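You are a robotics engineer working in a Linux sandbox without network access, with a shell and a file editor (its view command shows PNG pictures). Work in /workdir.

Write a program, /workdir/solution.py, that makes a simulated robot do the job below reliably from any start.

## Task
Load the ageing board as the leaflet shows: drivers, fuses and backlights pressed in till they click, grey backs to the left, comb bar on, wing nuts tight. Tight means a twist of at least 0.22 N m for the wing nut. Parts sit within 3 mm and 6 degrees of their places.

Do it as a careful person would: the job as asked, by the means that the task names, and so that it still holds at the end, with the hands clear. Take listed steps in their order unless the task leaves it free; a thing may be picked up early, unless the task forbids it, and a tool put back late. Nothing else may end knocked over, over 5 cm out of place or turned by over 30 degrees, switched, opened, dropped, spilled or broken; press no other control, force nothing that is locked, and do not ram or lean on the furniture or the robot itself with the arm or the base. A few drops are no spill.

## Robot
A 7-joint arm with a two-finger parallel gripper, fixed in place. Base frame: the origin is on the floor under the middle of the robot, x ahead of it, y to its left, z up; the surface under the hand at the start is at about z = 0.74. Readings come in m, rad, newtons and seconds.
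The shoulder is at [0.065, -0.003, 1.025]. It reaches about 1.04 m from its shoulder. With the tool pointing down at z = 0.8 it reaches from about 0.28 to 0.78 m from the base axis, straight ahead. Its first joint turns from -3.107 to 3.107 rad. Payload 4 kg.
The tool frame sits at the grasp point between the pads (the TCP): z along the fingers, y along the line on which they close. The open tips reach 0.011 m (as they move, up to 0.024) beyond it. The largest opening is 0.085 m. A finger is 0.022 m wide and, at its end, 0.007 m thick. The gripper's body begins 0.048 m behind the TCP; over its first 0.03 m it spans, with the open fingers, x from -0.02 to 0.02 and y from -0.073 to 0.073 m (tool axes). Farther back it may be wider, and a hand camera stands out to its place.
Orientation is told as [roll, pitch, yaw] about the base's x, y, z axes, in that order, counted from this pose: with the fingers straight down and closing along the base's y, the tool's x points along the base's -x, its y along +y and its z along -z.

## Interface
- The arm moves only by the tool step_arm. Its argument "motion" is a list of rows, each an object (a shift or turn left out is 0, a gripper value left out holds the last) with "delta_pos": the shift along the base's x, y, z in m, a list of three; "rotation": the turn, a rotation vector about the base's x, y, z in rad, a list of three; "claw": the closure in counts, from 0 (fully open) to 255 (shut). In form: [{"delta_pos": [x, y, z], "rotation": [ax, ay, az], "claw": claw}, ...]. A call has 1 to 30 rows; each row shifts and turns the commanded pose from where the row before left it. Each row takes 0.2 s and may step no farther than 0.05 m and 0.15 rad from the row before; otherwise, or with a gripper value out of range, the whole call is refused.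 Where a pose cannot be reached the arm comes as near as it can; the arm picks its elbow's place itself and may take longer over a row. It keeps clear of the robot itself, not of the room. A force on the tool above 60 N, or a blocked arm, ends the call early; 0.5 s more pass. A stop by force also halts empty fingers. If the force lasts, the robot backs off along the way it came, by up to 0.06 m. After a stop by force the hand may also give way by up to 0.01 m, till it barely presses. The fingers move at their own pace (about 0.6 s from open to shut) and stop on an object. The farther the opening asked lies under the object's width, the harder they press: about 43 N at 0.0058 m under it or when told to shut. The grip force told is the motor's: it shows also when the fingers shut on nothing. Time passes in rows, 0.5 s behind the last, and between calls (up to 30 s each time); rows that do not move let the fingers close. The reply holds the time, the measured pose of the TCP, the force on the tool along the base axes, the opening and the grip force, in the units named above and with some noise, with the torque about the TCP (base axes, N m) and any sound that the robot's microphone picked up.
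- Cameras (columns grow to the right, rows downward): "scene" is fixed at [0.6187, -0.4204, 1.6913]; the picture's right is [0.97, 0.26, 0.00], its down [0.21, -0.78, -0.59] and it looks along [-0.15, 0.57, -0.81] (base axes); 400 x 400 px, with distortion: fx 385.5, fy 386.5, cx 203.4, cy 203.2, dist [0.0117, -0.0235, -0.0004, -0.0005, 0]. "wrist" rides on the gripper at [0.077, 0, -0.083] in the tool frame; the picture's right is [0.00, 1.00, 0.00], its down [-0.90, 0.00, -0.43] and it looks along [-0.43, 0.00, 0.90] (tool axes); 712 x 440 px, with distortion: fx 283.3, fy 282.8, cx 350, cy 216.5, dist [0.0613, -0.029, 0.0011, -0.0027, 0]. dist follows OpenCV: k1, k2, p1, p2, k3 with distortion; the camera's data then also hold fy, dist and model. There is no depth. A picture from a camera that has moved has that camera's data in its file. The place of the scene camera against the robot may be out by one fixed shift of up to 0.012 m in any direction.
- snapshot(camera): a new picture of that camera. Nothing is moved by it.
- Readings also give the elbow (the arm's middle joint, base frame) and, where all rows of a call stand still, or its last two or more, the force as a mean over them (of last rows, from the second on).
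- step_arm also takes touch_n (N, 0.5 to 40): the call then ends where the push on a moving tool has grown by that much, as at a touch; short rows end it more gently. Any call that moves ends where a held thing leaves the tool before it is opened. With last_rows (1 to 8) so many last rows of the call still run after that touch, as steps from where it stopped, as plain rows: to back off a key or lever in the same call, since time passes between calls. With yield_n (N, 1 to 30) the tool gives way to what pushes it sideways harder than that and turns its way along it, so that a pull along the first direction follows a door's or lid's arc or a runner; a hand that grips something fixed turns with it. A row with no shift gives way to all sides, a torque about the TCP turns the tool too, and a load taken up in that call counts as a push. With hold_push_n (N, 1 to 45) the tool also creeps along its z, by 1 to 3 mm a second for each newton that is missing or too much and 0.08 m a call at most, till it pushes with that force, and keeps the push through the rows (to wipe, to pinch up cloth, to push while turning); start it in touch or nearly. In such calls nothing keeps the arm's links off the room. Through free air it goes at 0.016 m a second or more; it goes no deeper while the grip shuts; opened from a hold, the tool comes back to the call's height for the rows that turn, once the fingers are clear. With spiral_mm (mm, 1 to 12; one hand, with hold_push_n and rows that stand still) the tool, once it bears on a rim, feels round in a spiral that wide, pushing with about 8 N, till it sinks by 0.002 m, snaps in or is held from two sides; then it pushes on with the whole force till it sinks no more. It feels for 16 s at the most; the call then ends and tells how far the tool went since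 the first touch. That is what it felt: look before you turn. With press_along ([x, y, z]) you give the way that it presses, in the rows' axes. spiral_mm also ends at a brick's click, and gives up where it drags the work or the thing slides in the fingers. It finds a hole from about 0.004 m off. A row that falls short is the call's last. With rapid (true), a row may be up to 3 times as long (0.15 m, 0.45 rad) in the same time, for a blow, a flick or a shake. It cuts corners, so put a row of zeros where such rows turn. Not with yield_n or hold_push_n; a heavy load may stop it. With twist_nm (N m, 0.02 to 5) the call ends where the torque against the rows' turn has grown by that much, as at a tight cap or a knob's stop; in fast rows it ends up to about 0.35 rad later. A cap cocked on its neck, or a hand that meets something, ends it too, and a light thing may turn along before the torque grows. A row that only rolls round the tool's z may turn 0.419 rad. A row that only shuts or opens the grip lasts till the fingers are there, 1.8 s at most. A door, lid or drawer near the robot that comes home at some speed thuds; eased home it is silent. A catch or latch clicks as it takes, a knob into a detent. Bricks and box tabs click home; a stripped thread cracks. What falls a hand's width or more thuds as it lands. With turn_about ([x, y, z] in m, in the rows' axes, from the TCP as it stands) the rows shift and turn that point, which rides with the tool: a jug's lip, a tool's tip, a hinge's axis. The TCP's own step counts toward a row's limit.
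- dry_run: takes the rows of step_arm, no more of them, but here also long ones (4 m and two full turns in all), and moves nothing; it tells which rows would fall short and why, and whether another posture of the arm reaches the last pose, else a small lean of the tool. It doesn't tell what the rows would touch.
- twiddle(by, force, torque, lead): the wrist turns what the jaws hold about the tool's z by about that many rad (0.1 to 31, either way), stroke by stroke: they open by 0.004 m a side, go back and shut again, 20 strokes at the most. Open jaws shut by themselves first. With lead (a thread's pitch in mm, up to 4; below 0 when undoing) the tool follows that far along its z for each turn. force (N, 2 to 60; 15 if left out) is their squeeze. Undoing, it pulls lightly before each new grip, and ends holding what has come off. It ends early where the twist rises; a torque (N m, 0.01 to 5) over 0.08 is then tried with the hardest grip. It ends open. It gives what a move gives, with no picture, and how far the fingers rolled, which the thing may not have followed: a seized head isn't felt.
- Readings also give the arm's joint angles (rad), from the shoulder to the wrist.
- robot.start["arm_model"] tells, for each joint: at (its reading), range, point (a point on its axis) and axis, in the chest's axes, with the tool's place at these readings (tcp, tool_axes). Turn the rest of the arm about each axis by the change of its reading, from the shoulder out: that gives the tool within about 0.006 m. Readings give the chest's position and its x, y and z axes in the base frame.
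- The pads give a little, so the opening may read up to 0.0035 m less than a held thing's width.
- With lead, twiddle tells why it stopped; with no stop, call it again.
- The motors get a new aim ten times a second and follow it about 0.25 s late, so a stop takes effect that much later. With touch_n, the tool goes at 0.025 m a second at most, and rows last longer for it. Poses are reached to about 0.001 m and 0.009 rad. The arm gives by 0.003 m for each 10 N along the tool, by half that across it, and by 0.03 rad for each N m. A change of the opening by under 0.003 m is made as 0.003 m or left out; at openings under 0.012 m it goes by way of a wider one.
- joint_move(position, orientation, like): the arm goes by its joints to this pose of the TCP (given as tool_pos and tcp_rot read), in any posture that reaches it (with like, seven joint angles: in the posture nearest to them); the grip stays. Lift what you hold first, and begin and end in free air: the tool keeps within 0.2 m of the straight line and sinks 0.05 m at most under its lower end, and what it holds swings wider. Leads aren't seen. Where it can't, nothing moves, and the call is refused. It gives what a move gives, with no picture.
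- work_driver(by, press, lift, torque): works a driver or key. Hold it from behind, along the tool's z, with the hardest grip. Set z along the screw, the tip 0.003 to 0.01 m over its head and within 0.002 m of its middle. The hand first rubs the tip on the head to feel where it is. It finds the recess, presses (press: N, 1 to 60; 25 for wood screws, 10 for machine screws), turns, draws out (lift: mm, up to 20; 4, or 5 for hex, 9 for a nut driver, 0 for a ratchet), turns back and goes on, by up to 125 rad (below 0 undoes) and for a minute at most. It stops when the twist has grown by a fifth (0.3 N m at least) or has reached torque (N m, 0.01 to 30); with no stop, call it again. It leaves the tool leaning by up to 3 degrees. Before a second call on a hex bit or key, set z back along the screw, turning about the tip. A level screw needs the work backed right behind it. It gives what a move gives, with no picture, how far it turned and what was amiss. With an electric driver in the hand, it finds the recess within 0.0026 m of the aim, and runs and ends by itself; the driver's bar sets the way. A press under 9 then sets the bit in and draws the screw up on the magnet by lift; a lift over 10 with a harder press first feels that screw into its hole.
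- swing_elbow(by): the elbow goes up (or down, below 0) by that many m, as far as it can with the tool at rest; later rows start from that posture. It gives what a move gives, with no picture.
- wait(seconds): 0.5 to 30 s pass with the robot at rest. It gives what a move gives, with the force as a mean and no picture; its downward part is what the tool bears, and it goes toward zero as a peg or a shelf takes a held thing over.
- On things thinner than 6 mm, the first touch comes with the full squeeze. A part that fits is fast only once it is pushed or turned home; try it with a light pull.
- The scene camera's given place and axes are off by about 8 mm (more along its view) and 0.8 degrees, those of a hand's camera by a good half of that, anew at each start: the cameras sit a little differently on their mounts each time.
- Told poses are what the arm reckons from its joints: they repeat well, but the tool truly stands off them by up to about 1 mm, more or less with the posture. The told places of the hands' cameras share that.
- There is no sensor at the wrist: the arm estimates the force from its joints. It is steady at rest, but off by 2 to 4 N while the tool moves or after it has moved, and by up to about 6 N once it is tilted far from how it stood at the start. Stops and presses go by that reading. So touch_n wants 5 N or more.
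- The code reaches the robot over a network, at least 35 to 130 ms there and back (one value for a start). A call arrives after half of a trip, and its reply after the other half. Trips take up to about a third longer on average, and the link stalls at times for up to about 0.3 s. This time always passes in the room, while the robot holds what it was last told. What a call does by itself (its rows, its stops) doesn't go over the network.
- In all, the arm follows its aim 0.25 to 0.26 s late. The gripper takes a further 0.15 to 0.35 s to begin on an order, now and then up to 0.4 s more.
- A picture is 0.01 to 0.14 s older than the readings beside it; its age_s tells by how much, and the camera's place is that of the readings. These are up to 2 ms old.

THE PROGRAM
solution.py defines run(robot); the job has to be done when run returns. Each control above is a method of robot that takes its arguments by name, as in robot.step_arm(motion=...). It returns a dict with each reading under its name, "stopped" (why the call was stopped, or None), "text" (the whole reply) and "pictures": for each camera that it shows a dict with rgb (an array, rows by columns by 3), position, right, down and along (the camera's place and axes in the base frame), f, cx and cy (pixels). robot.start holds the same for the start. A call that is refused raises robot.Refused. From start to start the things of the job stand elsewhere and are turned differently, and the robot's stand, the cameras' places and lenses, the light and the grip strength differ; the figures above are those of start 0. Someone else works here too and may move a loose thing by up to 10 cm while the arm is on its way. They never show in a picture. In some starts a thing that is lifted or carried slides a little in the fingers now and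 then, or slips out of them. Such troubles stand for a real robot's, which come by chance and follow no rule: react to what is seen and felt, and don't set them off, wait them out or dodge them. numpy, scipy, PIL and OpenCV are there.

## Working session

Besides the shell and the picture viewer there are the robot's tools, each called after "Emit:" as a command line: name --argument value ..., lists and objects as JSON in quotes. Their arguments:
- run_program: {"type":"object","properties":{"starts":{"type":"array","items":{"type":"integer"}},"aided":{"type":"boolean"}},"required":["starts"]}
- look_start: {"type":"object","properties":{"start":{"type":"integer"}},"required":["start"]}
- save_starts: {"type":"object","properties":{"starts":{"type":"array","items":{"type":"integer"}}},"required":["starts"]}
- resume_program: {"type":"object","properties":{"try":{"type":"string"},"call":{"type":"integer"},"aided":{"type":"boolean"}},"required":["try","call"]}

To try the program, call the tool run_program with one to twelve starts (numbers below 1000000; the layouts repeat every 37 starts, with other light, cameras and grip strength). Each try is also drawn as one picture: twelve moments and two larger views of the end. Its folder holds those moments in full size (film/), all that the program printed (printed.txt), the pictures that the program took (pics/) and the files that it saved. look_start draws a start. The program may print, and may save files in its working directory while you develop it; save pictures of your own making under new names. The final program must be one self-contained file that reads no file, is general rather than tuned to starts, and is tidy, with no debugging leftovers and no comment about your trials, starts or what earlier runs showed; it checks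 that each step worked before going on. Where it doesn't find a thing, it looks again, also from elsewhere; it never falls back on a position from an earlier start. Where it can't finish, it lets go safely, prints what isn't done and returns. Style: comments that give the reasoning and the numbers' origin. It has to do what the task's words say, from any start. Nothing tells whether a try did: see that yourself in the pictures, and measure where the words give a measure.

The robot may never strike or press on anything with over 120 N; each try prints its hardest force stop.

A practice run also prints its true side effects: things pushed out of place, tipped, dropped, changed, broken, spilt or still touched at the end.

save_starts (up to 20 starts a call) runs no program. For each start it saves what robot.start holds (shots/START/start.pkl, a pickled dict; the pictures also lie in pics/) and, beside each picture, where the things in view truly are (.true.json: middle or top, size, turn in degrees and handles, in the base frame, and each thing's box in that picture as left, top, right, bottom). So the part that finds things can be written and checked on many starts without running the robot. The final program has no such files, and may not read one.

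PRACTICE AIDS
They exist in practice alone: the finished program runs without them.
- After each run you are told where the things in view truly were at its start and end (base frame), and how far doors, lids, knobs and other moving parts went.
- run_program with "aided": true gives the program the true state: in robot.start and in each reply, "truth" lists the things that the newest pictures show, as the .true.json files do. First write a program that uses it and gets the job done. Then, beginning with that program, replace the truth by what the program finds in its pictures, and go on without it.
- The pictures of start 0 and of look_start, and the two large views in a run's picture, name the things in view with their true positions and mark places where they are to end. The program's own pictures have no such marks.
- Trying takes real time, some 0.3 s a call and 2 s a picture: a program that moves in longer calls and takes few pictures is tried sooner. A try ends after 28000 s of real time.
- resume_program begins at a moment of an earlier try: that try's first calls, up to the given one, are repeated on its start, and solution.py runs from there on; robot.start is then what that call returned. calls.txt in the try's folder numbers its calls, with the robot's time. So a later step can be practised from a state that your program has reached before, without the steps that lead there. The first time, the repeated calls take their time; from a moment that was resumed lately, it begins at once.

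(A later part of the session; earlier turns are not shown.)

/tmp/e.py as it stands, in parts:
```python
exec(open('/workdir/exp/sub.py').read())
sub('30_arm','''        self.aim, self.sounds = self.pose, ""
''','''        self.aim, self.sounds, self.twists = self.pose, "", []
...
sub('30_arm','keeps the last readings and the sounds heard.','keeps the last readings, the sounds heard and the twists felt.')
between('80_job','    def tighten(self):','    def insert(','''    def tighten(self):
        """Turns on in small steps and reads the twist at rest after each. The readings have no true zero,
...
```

```bash
cd /workdir && cat src/10_geom.py src/20_fit.py src/40_things.py
```

```text
import bisect
import contextlib
import functools
import itertools
from collections import namedtuple

import cv2
import numpy as np
from scipy.ndimage import maximum_filter1d
from scipy.spatial import ConvexHull
from scipy.spatial.transform import Rotation

MM = 1e-3
DEG = np.pi / 180
EX, EY, UP = np.eye(3)


class Trouble(Exception):
    """A step did not come out as it should."""


TROUBLES = (Trouble, IndexError, ValueError, cv2.error)     # an odd picture can also upset the arithmetic


# ---------------------------------------------------------------- geometry

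def turn(vector):
    """The rotation matrix of a rotation vector."""
    return cv2.Rodrigues(np.asarray(vector, float))[0]


def turn_between(a, b):
    """The rotation vector (base axes) that takes orientation a to orientation b."""
    return Rotation.from_matrix(b @ a.T).as_rotvec()


def turn_onto(a, b):
    """The smallest rotation vector that takes direction a to direction b."""
    across = np.cross(a, b)
    return unit(across) * np.arctan2(np.linalg.norm(across), a @ b)


def unit(v):
    return np.asarray(v, float) / (np.linalg.norm(v) + 1e-12)


def level(v):
    """The horizontal unit vector under v."""
    return unit([v[0], v[1], 0.0])


def heading(angle):
    return np.array([np.cos(angle), np.sin(angle), 0.0])


def bearing(v):
    return float(np.arctan2(v[1], v[0]))


def span(v):
    """The horizontal length of v, or of each row of v."""
    return np.linalg.norm(np.asarray(v)[..., :2], axis=-1)


def wrap(angle):
    return (angle + np.pi) % (2 * np.pi) - np.pi


def mm(*lengths):
    return np.array(lengths, float) * MM


class Pose:
    """A rigid frame: origin p and axes R (columns). pose(x) maps points out of the frame."""

    def __init__(self, p=(0, 0, 0), R=np.eye(3)):
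        self.p, self.R = np.array(p, float), np.array(R, float)
        self.x, self.y, self.z = self.R.T

    def __call__(self, points):
        return np.asarray(points, float) @ self.R.T + self.p

    def __matmul__(self, other):
        return Pose(self(other.p), self.R @ other.R)

    def inv(self):
        return Pose(-self.R.T @ self.p, self.R.T)

    def shifted(self, d):
        return Pose(self.p + d, self.R)

    def raised(self, height):
        return self.shifted(UP * height)

    def nudged(self, x):
        """Shifted by x[:3] and turned by x[3:6] about its origin, both in the outer axes."""
        return Pose(self.p + x[:3], turn(x[3:6]) @ self.R)

    def turned(self, vector, about):
        R = turn(vector)
        return Pose(about + R @ (self.p - about), R @ self.R)

    @property
    def tilt(self):
        return np.arccos(np.clip(self.z[2], -1, 1))


def flat_pose(p, yaw=0.0):
    return Pose(p, turn(UP * yaw))


def pose_with(R, local, point):
    """The pose with axes R whose own point `local` lies at `point`."""
    return Pose(point - R @ local, R)


def box(xs, ys, zs):
    """The corners of a box whose limits are given in mm."""
    return mm(*itertools.product(xs, ys, zs))


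def centred(x, y, half_x, half_y, zs):
    return box((x - half_x, x + half_x), (y - half_y, y + half_y), zs)


def rod(x, y, zs, radius):
    """The corners of an upright 24-sided prism that stands for a cylinder (mm)."""
    return mm(*[(x + radius * np.cos(a), y + radius * np.sin(a), z) for z in zs for a in np.arange(24) * np.pi / 12])


class Boxes:
    """Oriented boxes, as arrays of their middles, axes and half sizes."""

    def __init__(self, p, R, half):
        self.p, self.R, self.half = p, R, half

    @staticmethod
    def around(*solids):
        """One box along the frame's axes round each list of corners."""
        low, high = (np.array([f(s, axis=0) for s in solids]).reshape(-1, 3) for f in (np.min, np.max))
        return Boxes((low + high) / 2, np.tile(np.eye(3), (len(solids), 1, 1)), (high - low) / 2)

    @staticmethod
    def join(sets):
        sets = [Boxes.around(), *sets]
        return Boxes(*(np.concatenate([getattr(s, name) for s in sets]) for name in ("p", "R", "half")))

    def __add__(self, other):
        return Boxes.join([self, other])

    def __getitem__(self, index):
        return Boxes(self.p[index], self.R[index], self.half[index])

    def at(self, pose):
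        return Boxes(pose(self.p), pose.R @ self.R, self.half)

    def grown(self, margin):
        return Boxes(self.p, self.R, np.maximum(self.half + margin, 0))

    def extent(self):
        """Half sizes along the outer axes."""
        return np.einsum("nij,nj->ni", np.abs(self.R), self.half)

    def corners(self):
        signs = np.array(list(itertools.product((-1, 1), repeat=3)))
        return self.p[:, None] + np.einsum("nij,nkj->nki", self.R, signs * self.half[:, None])

    def planes(self):
        """For each box six rows (normal, offset); inside, normal . point + offset < 0 for all."""
        normals = np.concatenate([self.R, -self.R], axis=2).transpose(0, 2, 1)
        offsets = -np.einsum("nki,ni->nk", normals, self.p) - np.tile(self.half, 2)
        return list(np.concatenate([normals, offsets[..., None]], axis=2))

    def distance(self, points):
        """From each point to the nearest box; 0 inside one."""
        local = np.einsum("nij,mni->mnj", self.R, points[:, None] - self.p)
        return np.linalg.norm(np.maximum(np.abs(local) - self.half, 0), axis=2).min(1, initial=np.inf)

    def holds(self, points):
        return self.distance(points) == 0

    def near(self, point, radius):
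        return self[(np.abs(self.p - point) < self.extent() + radius).all(1)]

    def meets(self, other):
        """Whether any two boxes of the two sets overlap (separating axis test)."""
        i, j = np.nonzero((np.abs(self.p[:, None] - other.p) < self.extent()[:, None] + other.extent()).all(2))
        A, B = self.R[i].transpose(0, 2, 1), other.R[j].transpose(0, 2, 1)
        axes = np.concatenate([A, B, np.cross(A[:, :, None], B[:, None]).reshape(-1, 9, 3)], axis=1)
        apart = np.abs(axes @ (self.p[i] - other.p[j])[..., None])
        room = np.abs(axes @ self.R[i]) @ self.half[i, :, None] + np.abs(axes @ other.R[j]) @ other.half[j, :, None]
        return bool((apart <= room + 1e-9).all(1).any())


# ---------------------------------------------------------------- pictures and model fitting

class View:
    """One picture, freed of lens distortion, with its camera and the hand's boxes at that time."""

    def __init__(self, picture, hand, gain, mount):
        self.f = np.array([picture["f"], picture.get("fy", picture["f"])], float)
        self.c = np.array([picture["cx"], picture["cy"]], float)
        rgb = np.asarray(picture["rgb"], np.float32)[:, :, :3] * np.float32(gain)
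        self.shape = rgb.shape[:2]
        K = np.array([[self.f[0], 0, self.c[0]], [0, self.f[1], self.c[1]], [0, 0, 1]])
        maps = cv2.initUndistortRectifyMap(K, np.array(picture.get("dist", np.zeros(5)), float), None, K,
                                           self.shape[::-1], cv2.CV_32FC1)
        self.rgb = cv2.GaussianBlur(cv2.remap(rgb, *maps, cv2.INTER_CUBIC, borderMode=cv2.BORDER_REPLICATE),
                                    (0, 0), 0.6)
        self.filled = cv2.remap(np.ones(self.shape, np.uint8), *maps, cv2.INTER_NEAREST)
        axes = np.column_stack([picture["right"], picture["down"], picture["along"]])
        self.told = Pose(picture["position"], Rotation.from_matrix(axes).as_matrix())
        self.pose, self.hand = self.told @ mount, hand

    def lens(self, points):
        """Pixels of points in the camera's frame."""
        return points[..., :2] / np.maximum(points[..., 2:], 1e-3) * self.f + self.c

    def pixels(self, points):
        return self.lens(self.pose.inv()(points))

    def sample(self, px, image, how=cv2.INTER_LINEAR):
        """The image's values at a table of pixels; 0 outside the picture."""
        px = np.clip(px, -9, 9999).astype(np.float32)
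        return cv2.remap(image, px[..., 0], px[..., 1], how)

    def sees(self, px):
        return self.sample(px[None], self.filled, cv2.INTER_NEAREST)[0] > 0

    def paint(self, image, solids, value, rim=0):
        """Fills the outline of each convex solid with `value`, and 2 px either side of it with `rim`."""
        for corners in solids:
            seen = self.pose.inv()(corners)
            front, back = seen[seen[:, 2] > 0.01], seen[seen[:, 2] <= 0.01]
            if len(front):
                cuts = [a + (b - a) * (a[2] - 0.01) / (a[2] - b[2]) for a in front for b in back]
                hull = cv2.convexHull(np.rint(self.lens(np.vstack([front, *cuts]))).astype(np.int32))
                cv2.fillConvexPoly(image, hull, value)
                cv2.polylines(image, [hull], True, rim, 4)


# What tells a solid from its surroundings: weights on red, green and blue whose sum is higher
# inside. ANY takes whatever change of colour is the strongest, LINE a thin bright line.
DARK, GREENER, REDDER = np.array([[-0.25, -0.5, -0.25], [-0.5, 1, -0.5], [1, -1, 0]])
PALER, LINE, ANY = np.array([[0.6, 0.2, 0.2], [0.4, 0.3, 0.3], [0, 0, 0]])


class Model:
    """The edges of a thing, made from convex solids given as (corners, contrast)."""

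    def __init__(self, solids):
        edges, self.planes = [], []
        for corners, contrast in solids:
            hull = ConvexHull(corners)
            normals = hull.equations[:, :3]
            # Shrunk a little, so that a solid does not hide its own edges.
            self.planes.append(np.unique(hull.equations.round(6), axis=0) + [0, 0, 0, 0.15 * MM])
            for face, k in np.ndindex(*hull.neighbors.shape):
                other = hull.neighbors[face, k]
                if face < other and normals[face] @ normals[other] < 0.999:
                    a, b = corners[np.delete(hull.simplices[face], k)]
                    if (b - a) @ np.cross(normals[face], normals[other]) < 0:
                        a, b = b, a         # anticlockwise round the first face
                    edges.append((a, b - a, normals[face], normals[other], contrast))
        self.start, self.run, self.first, self.second, self.contrast = map(np.array, zip(*edges))
        # Sharp edges between two faces in view show too, but with no known sign.
        self.crease = ((self.first * self.second).sum(1) < 0.3) & ~self.contrast.any(1)

    def outline(self, view, pose, screens, spacing):
        """Points on the edges that the view shows, with their directions and contrasts; and how many
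        there would be with nothing else in the way."""
        eye = pose.inv()(view.pose.p)
        first, second = (((eye - self.start) * normals).sum(1) > 0 for normals in (self.first, self.second))
        shown = np.nonzero((first != second) | (first & self.crease))[0]
        sight = self.start[shown] + self.run[shown] / 2 - eye
        lengths = np.linalg.norm(np.cross(self.run[shown], sight), axis=1) / (sight ** 2).sum(1) * view.f[0]
        ends = np.cumsum(lengths)
        at = np.arange(spacing / 2, lengths.sum(), spacing)
        k = np.searchsorted(ends, at)
        share, edge = 1 - (ends[k] - at) / lengths[k], shown[k]
        points = self.start[edge] + share[:, None] * self.run[edge]
        # Blur rounds a corner, so the last 1.5 px of a long edge are left out.
        keep = (np.minimum(share, 1 - share) * lengths[k] > 1.5) | (lengths[k] < 8)
        keep &= ~blocked(eye, points, self.planes)
        count = keep.sum()
        keep &= ~blocked(view.pose.p, pose(points), (view.hand + screens).planes())
        run = self.run[edge] * np.where(first[edge], 1, -1)[:, None]
        return points[keep], run[keep], self.contrast[edge[keep]], count


def blocked(eye, points, solids):
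    """Which points are hidden from the eye by convex solids, each given by its planes."""
    if not solids:
        return np.zeros(len(points), bool)
    planes, starts = np.vstack(solids), np.cumsum([0] + [len(s) for s in solids[:-1]])
    rate = (points - eye) @ planes[:, :3].T + 1e-12
    cut = -(planes[:, :3] @ eye + planes[:, 3]) / rate
    enters = np.maximum.reduceat(np.where(rate < 0, cut, -np.inf), starts, axis=1)
    leaves = np.minimum.reduceat(np.where(rate > 0, cut, np.inf), starts, axis=1)
    return ((enters < leaves) & (enters > 0) & (enters < 1)).any(1)


def find_edges(view, model, pose, screens, reach, spacing):
    """Looks up to `reach` px across the model's outline for the edge that belongs there.

    Returns the outline points where one was found, with their normals and the edges' pixels,
    and the numbers of outline points that are in view and that are hidden.
    """
    points, run, weights, count = model.outline(view, pose, screens, spacing)
    px = view.pixels(pose(points))
    along = view.pixels(pose(points + 1e-3 * run)) - px
    along /= np.linalg.norm(along, axis=1, keepdims=True) + 1e-12
    normal = np.column_stack([-along[:, 1], along[:, 0]])
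    ok = view.sees(px + (reach + 2) * normal) & view.sees(px - (reach + 2) * normal) if len(px) else []
    points, weights, px, along, normal = (a[ok] for a in (points, weights, px, along, normal))
    if not len(px):
        return (points, normal, px), (0, count)
    steps = np.arange(-reach - 2, reach + 2.01, 0.5)
    across = px[:, None] + steps[None, :, None] * normal[:, None]
    colour = np.mean([view.sample(across + s * along[:, None], view.rgb) for s in (-1, 0, 1)], axis=0)
    drop = (colour[:, 2:-6] + colour[:, 3:-5] - colour[:, 5:-3] - colour[:, 6:-2]) / 3
    ridge = colour[:, 4:-4] - (colour[:, 1:-7] + colour[:, 7:-1]) / 2
    score = np.einsum("nsc,nc->ns", np.where((weights == LINE).all(1)[:, None, None], ridge, drop), weights)
    score = np.where(weights.any(1)[:, None], score, np.linalg.norm(drop, axis=2) / np.sqrt(2))
    steps = steps[4:-4]
    peak = np.zeros_like(score)
    peak[:, 1:-1] = score[:, 1:-1] * ((score[:, 1:-1] >= score[:, :-2]) & (score[:, 1:-1] > score[:, 2:]))
    # Of several edges the nearer one wins, unless the other is much the stronger.
    best = np.clip(np.argmax(np.sqrt(np.maximum(peak, 0)) * (1 - 0.5 * (steps / reach) ** 2), axis=1),
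                   1, len(steps) - 2)
    n = np.arange(len(px))
    before, top, after = score[n, best - 1], score[n, best], score[n, best + 1]
    offset = steps[best] + 0.25 * np.clip((before - after) / np.minimum(before - 2 * top + after, -1e-6), -1, 1)
    ok = peak[n, best] > 4      # grey levels per px; the grain stays under 3
    return (points[ok], normal[ok], (px + offset[:, None] * normal)[ok]), (len(px), count - len(px))


def fit(views, model, place, sigma, reaches, screens=Boxes.around(), spacing=3.0, tolerance=1.0, wary=False):
    """Fits the numbers x of place(x, k), the model's pose for view k, to the pictures' edges.

    sigma is how far each number is expected to lie from 0; `screens` may hide the model.
    Returns x and the share of the visible outline that ends within `tolerance` px of an edge.
    If `wary`, hidden outline counts too, as half found, so that a pose gains nothing by hiding.
    """
    sigma = np.asarray(sigma, float)
    x, share = np.zeros(len(sigma)), 0.0
    for reach in reaches:
        found = [find_edges(v, model, place(x, k), screens, reach, spacing) for k, v in enumerate(views)]

        def misses(x):
            return np.concatenate([((views[k].pixels(place(x, k)(points)) - edge) * normal).sum(1)
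                                   for k, ((points, normal, edge), _) in enumerate(found)])

        miss = misses(x)
        if len(miss) < 8:
            return x, 0.0
        slope = np.column_stack([(misses(x + d) - miss) / 0.01 for d in np.diag(sigma * 0.01)])
        step = np.zeros(len(x))
        for scale in np.geomspace(reach / 2, max(reach / 8, 0.4), 6):
            # Cauchy weights drop edges that belong to something else. Neighbouring points
            # share their errors, so each counts as if good to 1 px only.
            weight = 1 / (1 + ((miss + slope @ step) / scale) ** 2)
            step = -np.linalg.solve(slope.T @ (slope * weight[:, None]) + np.eye(len(x)),
                                    slope.T @ (miss * weight) + x / sigma)
        x = x + step * sigma
        shown, hidden = np.sum([counts for _, counts in found], axis=0) * [1, wary]
        share = ((np.abs(miss + slope @ step) < tolerance).sum() + hidden / 2) / (shown + hidden)
    return x, share


def fit_pose(views, model, guess, shift, swing, reaches, pivot=np.zeros(3), axes=np.eye(3), **options):
    """Fits a model's pose. It is expected within `shift` (mm) of the guess along the given axes,
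    and within `swing` (degrees) about them, turning on the model's point `pivot`."""
    about = guess(pivot)

    def place(x, _=None):
        return guess.turned(axes @ x[3:], about).shifted(axes @ x[:3])

    x, share = fit(views, model, place, np.concatenate([mm(*shift), np.multiply(swing, DEG)]), reaches, **options)
    return place(x), share


# ---------------------------------------------------------------- the things of the job
# All sizes are in mm, measured in the hand camera's pictures by fitting these same models.
# A fixture's frame lies in the middle of its top, with x to the right and y away from the robot.

COLOURS = ("white", "green", "orange")      # the leaflet's order
ZONES = (-78, 0, 78)
CARD_SOCKETS = [x + dx for x in ZONES for dx in (-26, 0, 26)]
STUDS = (-140, 140)
BOARD_HEIGHT, PLATE_HEIGHT = 21.5, 4        # of the tops over the table
SOCKET_HEIGHT, STUD_HEIGHT = 10, 106
PITCH = 1.25 * MM                           # of the studs' M8 thread


class Fixture:
    """A thing that stays put: its model, the box it stands on, and the boxes of what stands on that."""

    def __init__(self, marks, base, fittings):
        self.model, self.base, self.fittings = Model(marks), Boxes.around(base), Boxes.around(*fittings)


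SOCKETS = ([centred(x - 17, -37, 11.3, 3.15, (0, SOCKET_HEIGHT)) for x in ZONES]
           + [centred(x + 19, -37, 10.5, 2.85, (0, SOCKET_HEIGHT)) for x in ZONES]
           + [centred(x, 23, 4.1, 13.3, (0, SOCKET_HEIGHT)) for x in CARD_SOCKETS])
STRIPES = [centred(x, -9.1, 37, 3.1, (-0.02, 0)) for x in ZONES]
PRINT = centred(0, 0, 150, 60, (-0.02, 0))
BOARD = Fixture([(s, DARK) for s in SOCKETS] + [(PRINT, GREENER)]
                + [(centred(x, -5, 37.25, 50.9, (-0.02, 0)), LINE) for x in ZONES],
                centred(0, 0, 159, 65, (-BOARD_HEIGHT, 0)),
                SOCKETS + [rod(x, 18, (0, STUD_HEIGHT), 4) for x in STUDS]
                + [centred(x, 0, 10, 40, (-BOARD_HEIGHT, -15)) for x in (-166, 166)])      # its feet

PLATE_TOP, RACK_TOP = centred(0, 0, 87.85, 107.3, (-PLATE_HEIGHT, 0)), centred(0, 0, 97.8, 111.8, (-PLATE_HEIGHT, 0))
FUSE_SEATS = [flat_pose(mm(x, -31.6, 3)) for x in (-55, 0, 55)]
TUBE_SEATS = [flat_pose(mm(x, 74.4, 0)) for x in (-40, 40)]
CARD_SEATS = [flat_pose(mm(x, y, 0), 90 * DEG) for x in (65, 0, -65) for y in (-75, 0, 75)]
PLATE = Fixture([(PLATE_TOP, REDDER)], PLATE_TOP,
                [centred(x, y, 11.8, 3.7, (0, 10)) for x in (-55, 0, 55) for y in (18, -30.6)]
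                + [rod(x, -77.5, (0, 5), 3.5) for x in (-40, 40)]                           # pegs
                + [rod(x, y, (0, 2), 4) for x in (-80, 80) for y in (-99, 99)])             # screws
RACK = Fixture([(RACK_TOP, REDDER)], RACK_TOP,
               [seat(centred(0, 0, 22.7, 5.2, (0, 24.5))) for seat in CARD_SEATS]
               + [rod(x, y, (0, 2), 4) for x in (-90, 90) for y in (-104, 104)])

# The leaflet is an A3 panel that leans back by 30 degrees on a flat foot. Its frame lies on the
# table under the middle of its lower edge.
PANEL = Boxes.around(box((-211, 211), (0, 300), (-6, 0))).at(Pose(mm(0, 0, 5), turn(EX * 60 * DEG)))
LEAFLET = Model([(PANEL.corners()[0], PALER)])
LEAFLET_BOXES = PANEL + Boxes.around(box((-211, 211), (0, 200), (0, 6)))


def skin(solids, count):
    """Points spread evenly over the surfaces of convex solids, and the normals there."""
    hulls = [ConvexHull(solid) for solid in solids]
    faces = np.vstack([hull.points[hull.simplices] for hull in hulls])
    areas = np.cumsum(np.linalg.norm(np.cross(faces[:, 1] - faces[:, 0], faces[:, 2] - faces[:, 0]), axis=1))
    k = np.searchsorted(areas, (np.arange(count) + 0.5) / count * areas[-1])
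    shares = np.random.default_rng(0).dirichlet((1, 1, 1), count)
    return np.einsum("nk,nki->ni", shares, faces[k]), np.vstack([hull.equations[:, :3] for hull in hulls])[k]


class Kind:
    """A kind of part. Its frame has the origin under its foot, z up as it is fitted, x its long way.

    body, blade: convex solids. The body has the part's colour; the blade, if any, goes into a socket.
    grips: (axis to close along, width, point to hold, how far the pads may reach past that point).
    spare_grips: more of them, good only for moving the part about.
    rests: the turns from upright (rotation vectors in degrees) in which it can lie on a flat top.
    twins: the number of turns about z that leave it the same.
    slant: how far from its z the hand may point when it is fitted, in degrees.
    play: how far it can lean in its holder, in degrees.
    shiny: whether it is of bare metal, which mirrors its surroundings.
    """

    def __init__(self, name, body, blade, grips, rests, twins, slant, play=0, shiny=False, spare_grips=()):
        self.name, self.slant, self.play, self.shiny, solids = name, slant * DEG, play, shiny, body + blade
        self.clicks, (self.skin, self.normals), self.shell = bool(blade), skin(body, 240), skin(solids, 6000)[0]
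        self.model, self.boxes = Model([(s, ANY) for s in solids]), Boxes.around(*solids)
        self.corners = np.vstack(solids)
        self.middle = (self.corners.min(0) + self.corners.max(0)) / 2
        self.radius = np.linalg.norm(self.corners - self.middle, axis=1).max()
        self.grips, self.spare_grips = ([(axis, width * MM, mm(*point), bite * MM) for axis, width, point, bite in some]
                                        for some in (grips, spare_grips))
        self.rests = [turn(np.multiply(r, DEG)) for r in rests]
        self.lies = self.rests + [np.eye(3)] * ((0, 0, 0) not in rests)       # a holder keeps it upright
        # The half turns that leave the body as it is, though not the blade.
        self.flips = [Pose().turned(axis * np.pi, np.vstack(body).mean(0)) for axis in (0 * UP, EX, EY, UP)]
        self.twins = [flat_pose((0, 0, 0), a) for a in np.arange(twins) * 2 * np.pi / twins]

    def showing(self, normals, to_eye):
        """How much the points of its skin count in a view. Where metal mirrors the table, they hardly do."""
        facing = np.maximum(normals @ to_eye, 0)
        return facing * np.where(self.shiny & (2 * facing * normals[..., 2] < to_eye[2] + 0.1), 0.15, 1)

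    def resting(self, R, point):
        """The pose with axes R that has its middle over `point` and its lowest corner level with it."""
        return pose_with(R, self.middle, point - UP * ((self.corners - self.middle) @ R[2]).min())

    def lying(self, point, yaw):
        """The part at rest over the point, in each way that it can lie and at each turn from `yaw` on."""
        step = 90 if self.radius > 0.03 else 20       # a long part's direction is plain to see
        return [self.resting(turn(UP * (yaw + more * DEG)) @ R, point) for R in self.lies
                for more in range(0, 360 // len(self.twins) if abs(R[2, 2]) > 0.99 else 360, step)]


WING = [(8.1, 2.4), (12.15, 3.3), (18.8, 13.1), (17.6, 20.2), (12.3, 20.2), (6.9, 11.65)]
DRIVER = Kind("driver", [centred(0, 0, 11.8, 6.75, (8.1, 29.8))], [centred(0, 0, 8, 0.6, (0, 8.1))],
              [(EX, 24, (0, 0, 20), 9), (EY, 14, (0, 0, 20), 9), (UP, 30, (0, 0, 15), 6)],
              [(90, 0, 0), (0, 90, 0), (180, 0, 0)], twins=2, slant=60, spare_grips=[(UP, 21.7, (0, 0, 19), 3)])
FUSE = Kind("fuse", [centred(0, 0, 9.5, 2.5, (7, 20))], [centred(0, 0, 7.3, 0.4, (0, 7))],
            [(EY, 5, (0, 0, 15.5), 5.5), (EX, 19, (0, 0, 14.5), 4)],
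            [(90, 0, 0), (0, 90, 0), (180, 0, 0)], twins=2, slant=60, play=8)
# A backlight's grey back is on its +y side; its tab is 5 mm off the middle, so it has no twin.
CARD = Kind("backlight", [centred(0, 0, 19, 1.5, (8, 85))], [centred(5, 0, 10, 0.6, (0, 8))],
            [(EY, 3, (5, 0, 76), 7), (EX, 38, (0, 0, 76), 8)],
            [(90, 0, 0), (-90, 0, 0), (0, 90, 0), (0, -90, 0)], twins=1, slant=75, play=2,
            spare_grips=[(EX, 38, (0, 0, z), 7) for z in (46, 17)]
            + [(EY, 3, (x, 0, z), 5) for x in (-13, 13) for z in (76, 46, 17)])
EITHER_WAY = [Pose(), flat_pose((0, 0, 0), np.pi)]
TUBE = Kind("spacer tube", [rod(0, 0, (0, 82), 9)], [], [(EX, 18, (0, 0, 72), 8)],
            [(0, 0, 0), (90, 0, 0)], twins=12, slant=75, shiny=True,
            spare_grips=[(EX, 18, (0, 0, z), 7) for z in (41, 10)])
BAR = Kind("comb bar", [centred(0, 0, 153, 12, (0, 14))], [], [(EY, 24, (0, 0, 10.5), 3.5)],
           [(0, 0, 0)], twins=2, slant=25)
NUT = Kind("wing nut", [rod(0, 0, (0, 10.4), 8)] + [mm(*[(s * x, y, z) for x, z in WING for y in (-2, 2)])
                                                     for s in (-1, 1)], [],
           [(EX, 37.6, (0, 0, 13.5), 8)],
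           [(0, 0, 0), (90, 0, 0), (121.4, 0, 0), (180, 0, 0)], twins=2, slant=3, shiny=True,
           spare_grips=[(EY, 16, (0, 0, 5), 4)])


class Part:
    """One part. Its pose is None while its place is not known, and while it is in the hand."""

    def __init__(self, kind, colour, pose=None):
        self.kind, self.colour, self.pose = kind, colour, pose
        self.likely = None          # the pose to look for it in first
        self.fitted = False
        self.given_up = 0           # how often
        self.pushed_at = []         # where it lay each time it was pushed
        self.measured = False       # in depth, by several pictures; else its holder gave the pose

    def doubt(self, likely):
        """The part has to be looked for before it is handled again."""
        self.pose, self.likely = None, likely

    def pushes_near(self, point):
        return sum(np.exp(-span(point - other) / 0.012) for other in self.pushed_at)

    @property
    def colours(self):
        return {self.colour, "white"} if self.kind is CARD else {self.colour}      # grey counts as white

    @property
    def seated(self):
        """Whether it stands in a holder or a socket; nothing else keeps a part upright on its blade."""
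        return self.kind.clicks and self.pose.tilt < 15 * DEG

    @property
    def middle(self):
        return self.pose(self.kind.middle)


class Slot:
    """A place on the board: the pose of the part that is home there, and the height (mm) of the
    socket or stud at which the part's foot first meets it."""

    def __init__(self, name, kind, colour, place, mouth, yaw=0.0):
        self.name, self.kind, self.colour = name, kind, colour
        self.pose, self.depth = flat_pose(mm(*place), yaw), (mouth - place[2]) * MM


def leaflet_steps(zone_colours):
    """The slots in the leaflet's order. In each zone the driver is on the left and the fuse on the
    right; a backlight turned by 90 degrees has its grey back to the left."""
    zones = [(colour, ZONES[zone_colours.index(colour)]) for colour in COLOURS]
    ends = list(zip(("left", "right"), STUDS))
    return ([Slot(f"{c} driver", DRIVER, c, (x - 17, -38, 2), SOCKET_HEIGHT) for c, x in zones]
            + [Slot(f"fuse of the {c} zone", FUSE, "purple", (x + 19, -38, 3), SOCKET_HEIGHT) for c, x in zones]
            + [Slot(f"{c} backlight {k + 1}", CARD, c, (x + 26 * (k - 1), 18, 2), SOCKET_HEIGHT, 90 * DEG)
               for c, x in zones for k in range(3)]
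            + [Slot(f"{end} spacer tube", TUBE, "white", (x, 18, 0), STUD_HEIGHT) for end, x in ends]
            + [Slot("comb bar", BAR, "blue", (0, 18, 82), STUD_HEIGHT)]
            + [Slot(f"{end} wing nut", NUT, "white", (x, 18, 96), STUD_HEIGHT) for end, x in ends])
```

```bash
cd /workdir && sed -i "s/'30_arm'/'src\/30_arm.py'/; s/'80_job'/'src\/80_job.py'/" /tmp/e.py && python /tmp/e.py; sed -n '/def tighten/,/def insert/p' src/80_job.py; cat src/50_bench.py
```

```text
    def tighten(self):
        """Turns on in small steps and reads the twist at rest after each. The readings have no true zero,
        so they count from those of the last dozen strokes, when the nut ran free. They scatter by 0.1 N m,
        so the mean of three has to reach twice the 0.22 N m that count as tight."""
        arm, zero = self.arm, np.median(self.arm.twists[-60:])
        for step in range(1, 26):
            arm.rows(arm.roll_rows(-0.04, 0.05) + [arm.STILL] * 2)
            twist = np.mean(arm.twists[-3:]) - zero
            if step >= 3 and twist > 2 * 0.22:
                return True
            if step >= 5 and twist < 0.15:      # the stop was only noise
                break
        return False

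    def insert(self, slot, home):


# ---------------------------------------------------------------- what is where

# Colours after balancing a picture so that the table top shows as TABLE_COLOUR.
TABLE_COLOUR, BROWN, PRINT_GREEN = np.array([[46, 100, 88], [128, 104, 82], [50, 118, 72]], float)
PAINTS = {"white": (1, 1, 1), "green": (0.48, 1, 0.48), "orange": (1, 0.6, 0.16),
          "purple": (0.62, 0.36, 1), "blue": (0.25, 0.45, 1)}


def colour_scores(rgb):
    """How near each colour is in hue to each of PAINTS, as cosines."""
    rgb = np.asarray(rgb) / (np.linalg.norm(rgb, axis=-1, keepdims=True) + 1e-6)
    return rgb @ np.array([unit(paint) for paint in PAINTS.values()]).T


def lamp_colour(rgb):
    return COLOURS[colour_scores(rgb)[:3].argmax()]


def colour_at(views, points, screens=Boxes.around()):
    """The median colour of some points over the views that show them; black if none does."""
    seen = []
    for view in views:
        px = view.pixels(points)
        shown = view.sees(px) & ~blocked(view.pose.p, points, (view.hand + screens).planes())
        seen.extend(view.sample(px[None], view.rgb)[0][shown])
    return np.median(seen, axis=0) if seen else np.zeros(3)


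def disc(diameter):
    return cv2.getStructuringElement(cv2.MORPH_ELLIPSE, (int(diameter) | 1,) * 2)


def grid(frame, half_x, half_y, cell):
    """A table of points on the frame's level plane."""
    x, y = np.meshgrid(np.arange(-half_x, half_x, cell), np.arange(-half_y, half_y, cell))
    return frame(np.dstack([x, y, 0 * x]))


def coverage(views, points, test):
    """For each point the share of the views showing it in which its colour passes the test."""
    passed, shown = np.zeros((2, *points.shape[:2]), np.float32)
    for view in views:
        clear = view.filled.copy()
        view.paint(clear, view.hand.corners(), 0)
        px = view.pixels(points)
        clear = view.sample(px, clear, cv2.INTER_NEAREST)
        passed += clear * test(*view.sample(px, view.rgb).transpose(2, 0, 1))
        shown += clear
    return passed / np.maximum(shown, 1)


def find_patch(cover, points, inside, outside, yaws):
    """Slides and turns a stencil over the map, for the most cover inside and the least outside.

    inside and outside are lists of solids seen from above. Returns the stencil's pose and the
    mean cover inside less that outside.
    """
    step, best = points[0, 1] - points[0, 0], (-1.0, None)
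    cell, size = np.linalg.norm(step), np.abs(np.vstack(outside)).max() * 1.42
    x, y = np.meshgrid(*[np.arange(-int(size / cell), int(size / cell) + 1) * cell] * 2)
    spots = np.column_stack([x.ravel(), y.ravel(), 0 * x.ravel()])
    for yaw in yaws:
        inner, outer = (Boxes.around(*solids).grown(UP).at(flat_pose((0, 0, 0), yaw - bearing(step))).holds(spots)
                        for solids in (inside, outside))
        outer &= ~inner
        stencil = (inner / inner.sum() - outer / outer.sum()).reshape(x.shape).astype(np.float32)
        _, score, _, (col, row) = cv2.minMaxLoc(cv2.filter2D(cover, -1, stencil, borderType=cv2.BORDER_CONSTANT))
        if score > best[0]:
            best = score, flat_pose(points[row, col], yaw)
    return best[1], best[0]


def with_rim(solid):
    """A solid's corners pushed 20 mm outwards."""
    return solid + np.sign(solid) * 20 * MM


def groups(points, radius):
    """Splits points into groups that are no wider than twice the radius, the fullest first."""
    while len(points):
        near = span(points[:, None] - points) < radius
        taken = span(points - points[near[near.sum(1).argmax()]].mean(0)) < radius + 2 * MM
        yield points[taken]
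        points = points[~taken]


class Bench:
    """The places of the fixtures and the parts, and the specks: small cells in which something
    lies that has not been recognised yet."""

    CELL = 2 * MM
    STRANGE = 26        # grey levels; a bare top's grain and mottling stay under this

    def __init__(self):
        self.table = 0.74       # the task's figure, until the board has been measured
        self.board = self.plate = self.rack = self.leaflet = None
        self.parts, self.zone_colours = [], ()
        self.specks, self.speck_colours = np.zeros((0, 3)), np.zeros(0, int)
        self.rim = None         # the hull of the table top

    # Finding the fixtures.

    def find_board(self, views):
        """The print is greener than the table and has less blue in it."""
        points = grid(flat_pose([*views[0].pose.p[:2], self.table + BOARD_HEIGHT * MM]), 0.8, 0.8, 5 * MM)
        cover = coverage(views, points, lambda r, g, b: (g > 1.2 * r) & (b < 0.76 * g))
        guess, score = find_patch(cover, points, [PRINT], [with_rim(PRINT)], np.arange(0, 180, 3) * DEG)
        if score < 0.35:
            return False
        fits = [fit_pose(views, BOARD.model, guess @ side, (10, 10, 4), (0.3, 0.3, 3), (8, 6, 4, 3, 2))
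                for side in EITHER_WAY]
        self.board, share = max(fits, key=lambda f: f[1])
        return share > 0.4

    def find_rim(self, views):
        """The table top is the largest teal patch."""
        points = grid(flat_pose([*self.board.p[:2], self.table], bearing(self.board.x)), 0.8, 0.5, 4 * MM)
        teal = coverage(views, points, lambda r, g, b: (g > 1.3 * r) & (b > 0.7 * g) & (g > 30)) > 0.7
        _, patches = cv2.connectedComponents(cv2.morphologyEx(teal.astype(np.uint8), cv2.MORPH_OPEN, disc(5)))
        self.rim = ConvexHull(points[patches == np.bincount(patches[patches > 0]).argmax(), :2])
        return points

    def find_surroundings(self, views):
        """The table's edge, the two brown plates and the leaflet, which stand about square to the board."""
        points = self.find_rim(views)
        inland = self.inland(points) > 0.01
        yaws = bearing(self.board.x) + np.arange(-24, 25, 3) * DEG
        brown = inland * coverage(views, points, lambda r, g, b: (r > 1.08 * g) & (g > 1.05 * b))
        purple = coverage(views, points + 15 * MM * UP, lambda r, g, b: (b > 1.5 * g) & (r > 1.2 * g))
        plates = []
        for _ in range(2):
            pose, score = find_patch(brown, points, [PLATE_TOP], [with_rim(PLATE_TOP)], yaws)
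            if score < 0.3:
                return False
            near = span(points - pose.p) < 0.16
            brown[near] = 0
            plates.append((purple[near].sum(), pose))
        (_, self.rack), (_, self.plate) = sorted(plates, key=lambda p: p[0])       # the fuses are on the plate
        pale = inland * coverage(views, points, lambda r, g, b: (r > 0.8 * g) & (b > 0.8 * g))
        self.leaflet, score = find_patch(pale, points, [box((-211, 211), (0, 60), (0, 1))],
                                         [box((-241, 241), (-30, 30), (0, 1))], yaws)
        return score > 0.3 and self.fit_surroundings(views, (16, 12, 8, 5, 3))

    def fit_surroundings(self, views, reaches):
        shares = []
        for name, model, z in (("plate", PLATE.model, PLATE_HEIGHT), ("rack", RACK.model, PLATE_HEIGHT),
                               ("leaflet", LEAFLET, 0)):
            guess = getattr(self, name)
            pose, share = fit_pose(views, model, guess.raised(self.table + z * MM - guess.p[2]),
                                   (15, 15, 0.5), (0.05, 0.05, 4), reaches, spacing=6)
            setattr(self, name, pose)
            shares.append(share)
        return min(shares) > 0.1

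    def calibrate(self, views, height_error):
        """Fits the board's pose together with the true seat of the camera on the hand, which is
        some 5 mm and half a degree from the told one. Returns that correction."""
        def place(x, k):
            # Moving the camera comes to the same as moving the board the other way.
            return views[k].pose @ (views[k].told @ Pose().nudged(x[:6])).inv() @ self.board.nudged(x[6:])

        sigma = [*mm(6, 6, 6), 0.01, 0.01, 0.01, *mm(10, 10, height_error), 0.002, 0.002, 0.03]
        x, share = fit(views, BOARD.model, place, sigma, (12, 10, 8, 6, 4, 3, 2, 2), spacing=6)
        if share < 0.5:
            raise Trouble("the board does not look the same from all sides")
        self.board, mount = self.board.nudged(x[6:]), Pose().nudged(x[:6])
        self.table = self.board.p[2] - BOARD_HEIGHT * MM
        for view in views:
            view.pose = view.told @ mount
        return mount

    def take_stock(self, views):
        """Reads the zones' colours, and lists the parts. Those in holders are placed by their holders."""
        stripes = [colour_scores(colour_at(views, self.board(mm(*[(x + d, -9.1, 0) for d in (-20, 0, 20)]))))
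                   for x in ZONES]
        order = max(itertools.permutations(range(3)), key=lambda o: sum(s[k] for s, k in zip(stripes, o)))
        self.zone_colours = [COLOURS[k] for k in order]
        self.parts = [Part(FUSE, "purple", self.plate @ pose) for pose in FUSE_SEATS]
        self.parts += [Part(TUBE, "white", self.plate @ pose) for pose in TUBE_SEATS]
        cards = [Part(CARD, None, self.rack @ pose) for pose in CARD_SEATS]
        screens = Boxes.join(CARD.boxes.at(card.pose) for card in cards)
        for card in cards:
            # The front is more colourful than the grey back, or, if it is white, half as bright again.
            faces = [colour_at(views, card.pose(mm(*[(x, y, 70) for x in (-8, 0, 8)])), screens) for y in (-2, 2)]
            front = np.argmax([face.max() + np.ptp(face) for face in faces])
            card.colour, card.pose = lamp_colour(faces[front]), card.pose @ EITHER_WAY[front]
        self.parts += cards + [Part(BAR, "blue")] + [Part(DRIVER, colour) for colour in COLOURS[::-1]]
        self.parts += [Part(NUT, "white") for _ in STUDS]

    # The room that things take up.

    def inland(self, points):
        """How far inside the table's edge each point lies."""
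        return -(points[..., :2] @ self.rim.equations[:, :2].T + self.rim.equations[:, 2]).max(-1)

    def tops(self):
        """The boxes that parts can lie on."""
        return Boxes.join([PLATE.base.at(self.plate), RACK.base.at(self.rack), BOARD.base.at(self.board)])

    def height_under(self, points):
        """The height of the table, plate or board under each point."""
        heights, tops = np.full(len(points), self.table), self.tops()
        for k, pose in enumerate((self.plate, self.rack, self.board)):
            heights[tops[[k]].grown(UP).holds(points)] = pose.p[2]
        return heights

    def under(self, point):
        return np.append(point[:2], self.height_under(point[None]))

    def laid_flat(self, kind, pose):
        """The pose with the part flat on the top under it, if it is within 6 degrees and 4 mm of that."""
        face = np.rint(pose.R[2] * 0.503)       # the part's axis that is within 6 degrees of upright
        if face.any() and (face[2] < 1 or not kind.clicks):
            flat = kind.resting(turn(turn_onto(pose.R @ face, UP)) @ pose.R, self.under(pose(kind.middle)))
            if np.linalg.norm(flat(kind.middle) - pose(kind.middle)) < 4 * MM:
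                return flat
        return None

    def placed(self, *but):
        """The boxes of the parts whose places are known, but for some."""
        return Boxes.join(p.kind.boxes.at(p.pose) for p in self.parts if p.pose and p not in but)

    def known(self, *but):
        """The boxes of everything recognised that stands on the tops, but for some parts."""
        return Boxes.join([BOARD.fittings.at(self.board), PLATE.fittings.at(self.plate), RACK.fittings.at(self.rack),
                           LEAFLET_BOXES.at(self.leaflet), self.placed(*but)])

    def layer(self, height):
        """A box over the whole table, so many mm high."""
        return Boxes.around(box((-2000, 2000), (-2000, 2000), (-50, height))).at(flat_pose(UP * self.table))

    def obstacles(self, *but, margin=1.5 * MM):
        """What the hand must keep out of. A speck counts as 16 mm high, like a lying nut."""
        if self.leaflet is None:
            return self.layer(280)      # until the leaflet is found, it may be anywhere
        low = self.specks[self.specks[:, 2] < self.table + 0.01]        # those on the board are mostly glare
        specks = Boxes(low + 8 * MM * UP, np.tile(np.eye(3), (len(low), 1, 1)), np.tile(mm(1, 1, 8), (len(low), 1)))
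        return (self.layer(0) + self.tops()).grown(0.3 * MM) + (self.known(*but) + specks).grown(margin)

    # Finding loose things.

    def strangeness(self, view, px, covers):
        """For a table of pixels: how far the view's colour there is from that of the bare top in any
        light (NaN where `covers` are in the way), that colour, and whether the top is the board's print."""
        top = np.zeros_like(view.filled)
        view.paint(top, [np.insert(self.rim.points[self.rim.vertices], 2, self.table, axis=1)], 1)
        view.paint(top, self.tops().corners()[:2], 2, rim=4)
        view.paint(top, self.tops().corners()[2:], 0)
        view.paint(top, [self.board(PRINT)], 3)
        view.paint(top, (covers + view.hand).corners(), 0)
        top = view.sample(px, top * view.filled, cv2.INTER_NEAREST)
        rgb = view.sample(px, view.rgb)
        off = [np.linalg.norm(rgb - np.clip(rgb @ bare / (bare @ bare), 0, 1.35)[..., None] * bare, axis=2)
               for bare in (TABLE_COLOUR, BROWN, PRINT_GREEN)]       # shadows darken without limit
        # An edge of a brown plate shows a mixture of the two colours.
        return np.choose(top, [np.nan, *off, np.abs(rgb @ unit(np.cross(TABLE_COLOUR, BROWN)))]), rgb, top == 3

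    def evidence(self, view, part):
        """A picture of the evidence for the part: 1 where its colour shows and no known thing accounts for
        that, -1 where a bare top shows, and in between where the part could be behind something."""
        image, px = np.full(view.shape, -1, np.float32), np.dstack(np.indices(view.shape)[::-1])
        view.paint(image, self.known().corners(), -0.3, rim=-0.3)
        for colour in sorted(part.colours, key="white".__ne__):
            covers = [p.kind.boxes.at(p.pose) for p in self.parts if p.pose and colour in p.colours]
            covers += [Boxes.around(s).at(self.board) for s, c in zip(STRIPES, self.zone_colours) if c == colour]
            covers += [BOARD.fittings[len(SOCKETS):].at(self.board)] * (colour == "white")
            off, rgb, _ = self.strangeness(view, px, Boxes.join(covers + [LEAFLET_BOXES.at(self.leaflet)]))
            image[np.isnan(off) & (image < 0)] = 0
            # Glare turns a colour towards white, so each colour but white is given a lead.
            scores = colour_scores(rgb) + 0.03 * (np.array(list(PAINTS)) == colour) * (colour != "white")
            image[(off > self.STRANGE) & (scores.argmax(-1) == list(PAINTS).index(colour))] = 1
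        return cv2.GaussianBlur(image, (0, 0), 1)

    def support(self, views, images, part, pose):
        """The mean evidence on the part's body in this pose, over what the views would show of it.
        It is -1 for a pose that is sunk into a top or into another part, or hangs in the air."""
        kind, known, corners = part.kind, self.known(part).near(pose.p, 0.2), pose(part.kind.corners)
        clearance, boxes = (corners[:, 2] - self.table).min(), kind.boxes.at(pose)
        if (clearance < -3.5 * MM or self.tops().grown(-3.5 * MM).holds(corners).any()
                or boxes.grown(-4 * MM).meets(self.placed(part).grown(-4 * MM))
                or clearance > 3 * MM and not boxes.grown(3 * MM).meets(known + self.tops())):
            return -1.0
        points, total, count = pose(kind.skin), 0.0, 1.0
        for view, image in zip(views, images):
            px = view.pixels(points)
            weights = kind.showing(kind.normals @ pose.R.T, unit(view.pose.p - pose.p)) * view.sees(px)
            weights *= ~blocked(view.pose.p, points, (view.hand + known).planes())
            total, count = total + weights @ view.sample(px[None], image)[0], count + weights.sum()
        return total / count

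    def glimpses(self, views, images, part, point):
        """Groups of spots in the room round the point that show the part's colour in all the views."""
        spots = (grid(flat_pose([*point[:2], self.table]), 0.12, 0.12, 3 * MM).reshape(-1, 1, 3)
                 + np.arange(0, 0.12, 3 * MM)[:, None] * UP)
        odds = np.mean([view.sample(view.pixels(spots), image) for view, image in zip(views, images)], axis=0)
        odds *= (odds > 0.5) & (self.inland(spots) > 0) & (spots[..., 2] >= self.height_under(spots[:, 0])[:, None])
        if np.count_nonzero(odds) < 4:
            return []
        spots = np.random.default_rng(0).choice(spots.reshape(-1, 3), 1000, p=(odds ** 6).ravel() / (odds ** 6).sum())
        return [group for group in groups(spots, part.kind.radius + 3 * MM) if len(group) > 10]

    @staticmethod
    def tumbled(views, images, kind, spots):
        """Poses at any tilt, best first, in which the part's body covers the most evidence in all views.
        Each starts with some point of it on one of the spots, and climbs from there by random steps."""
        def covered(p, R):
            points, normals = p[:, None] + (kind.skin - kind.middle) @ R.swapaxes(1, 2), kind.normals @ R.swapaxes(1, 2)
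            return sum((kind.showing(normals, unit(view.pose.p - spots[0]))
                        * view.sample(view.pixels(points), image)).sum(1) for view, image in zip(views, images))

        chance = np.random.default_rng(0)
        R = Rotation.from_quat(chance.normal(size=(160, 4))).as_matrix()
        p = chance.choice(spots, len(R)) - np.einsum("nij,nj->ni", R, chance.choice(kind.skin, len(R)) - kind.middle)
        score = covered(p, R)
        for scale in np.geomspace(1, 0.05, 200):
            step = scale * chance.normal(size=(len(p), 6)) * chance.random((len(p), 1))
            q, S = p + 0.4 * kind.radius * step[:, :3], Rotation.from_rotvec(step[:, 3:]).as_matrix() @ R
            new = covered(q, S)
            gain = new > score
            p[gain], R[gain], score[gain] = q[gain], S[gain], new[gain]
        return [pose_with(R[k], kind.middle, p[k]) for k in np.argsort(-score)]

    def map_specks(self, views, frame, half_x, half_y):
        """Renews the specks in a rectangle. Glare wanders from view to view and things do not,
        so a cell holds something only if it looks strange in over two thirds of the views of it."""
        points = grid(frame, half_x, half_y, self.CELL)
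        points[..., 2] = self.height_under(points.reshape(-1, 3)).reshape(points.shape[:2])
        covers = self.known() + Boxes.around(*STRIPES).at(self.board)
        off, rgb, on_print = map(np.array, zip(*(self.strangeness(view, view.pixels(points + 7 * MM * UP), covers)
                                                 for view in views)))
        off[on_print != (points[..., 2] > self.table + 15 * MM)] = np.nan
        count = (~np.isnan(off)).sum(0)
        seen = (count >= 2) & (self.inland(points) > 0)
        pick = np.argsort(off, axis=0)[(count // 3,) + tuple(np.indices(count.shape))]       # NaN sorts last
        off = np.where(seen, np.take_along_axis(off, pick[None], 0)[0], 0).astype(np.float32)
        # What glare is left is wider than any part.
        strange = cv2.morphologyEx(off, cv2.MORPH_TOPHAT, disc(48 * MM / self.CELL)) > self.STRANGE
        rows, cols = (2 * k for k in np.nonzero(strange[::2, ::2]))
        cells = np.rint((frame.inv()(self.specks)[:, :2] + [half_x, half_y]) / self.CELL).astype(int)
        within = ((cells >= 0) & (cells < seen.shape[::-1])).all(1)
        self.keep_specks(~(within & seen[cells[:, 1] * within, cells[:, 0] * within]))
        self.specks = np.vstack([self.specks, points[rows, cols]])
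        self.speck_colours = np.append(self.speck_colours, colour_scores(rgb[pick[rows, cols], rows, cols]).argmax(1))

    def keep_specks(self, which):
        self.specks, self.speck_colours = self.specks[which], self.speck_colours[which]

    def enter(self, part, pose):
        """Notes where a part is. The specks on it and in a 7 mm fringe of blur are explained by it."""
        part.pose, part.measured = pose, True
        self.keep_specks(~part.kind.boxes.at(pose).grown(7 * MM).holds(self.specks + 7 * MM * UP))

    def heaps(self, part):
        """Groups of specks that have the part's colour and are no wider than it, the fullest first."""
        specks = self.specks[np.isin(self.speck_colours, [list(PAINTS).index(c) for c in part.colours])]
        return [heap for heap in groups(specks, part.kind.radius + 3 * MM) if len(heap) >= 3]

    def empty_holders(self, part):
        """The poses in which the part could stand in a holder."""
        poses = {FUSE: [self.plate @ pose for pose in FUSE_SEATS],
                 CARD: [self.rack @ pose @ side for pose in CARD_SEATS for side in EITHER_WAY]}
        others = self.placed(part).grown(2 * MM)
        return [pose for pose in poses.get(part.kind, ())
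                if not any(part.kind.boxes.at(pose.raised(height)).meets(others) for height in (0, 0.012, 0.024))]

    def free_spots(self, part, goal, ample=0.06):
        """Seven places on the bare table with `ample` room round them, near the part's way to the goal and where
        the arm moves most freely, 0.58 m from its base."""
        points = grid(flat_pose(UP * self.table), 0.8, 0.8, 0.02).reshape(-1, 3)
        points = points[(np.abs(span(points) - 0.58) < 0.2) & (self.inland(points) > part.kind.radius + 0.05)]
        room = np.minimum((self.known(part) + self.tops()).distance(points),
                          span(points[:, None] - self.specks).min(1, initial=1)) - part.kind.radius
        worth = (np.minimum(room, ample) - 0.15 * np.abs(span(points) - 0.58)
                 - 0.04 * (span(points - part.middle) + span(points - goal)))
        spots = []
        for k in np.argsort(-worth):
            if room[k] > 0.012 and len(spots) < 7 and all(span(points[k] - spot) > 0.09 for spot in spots):
                spots.append(points[k])
        return spots
```

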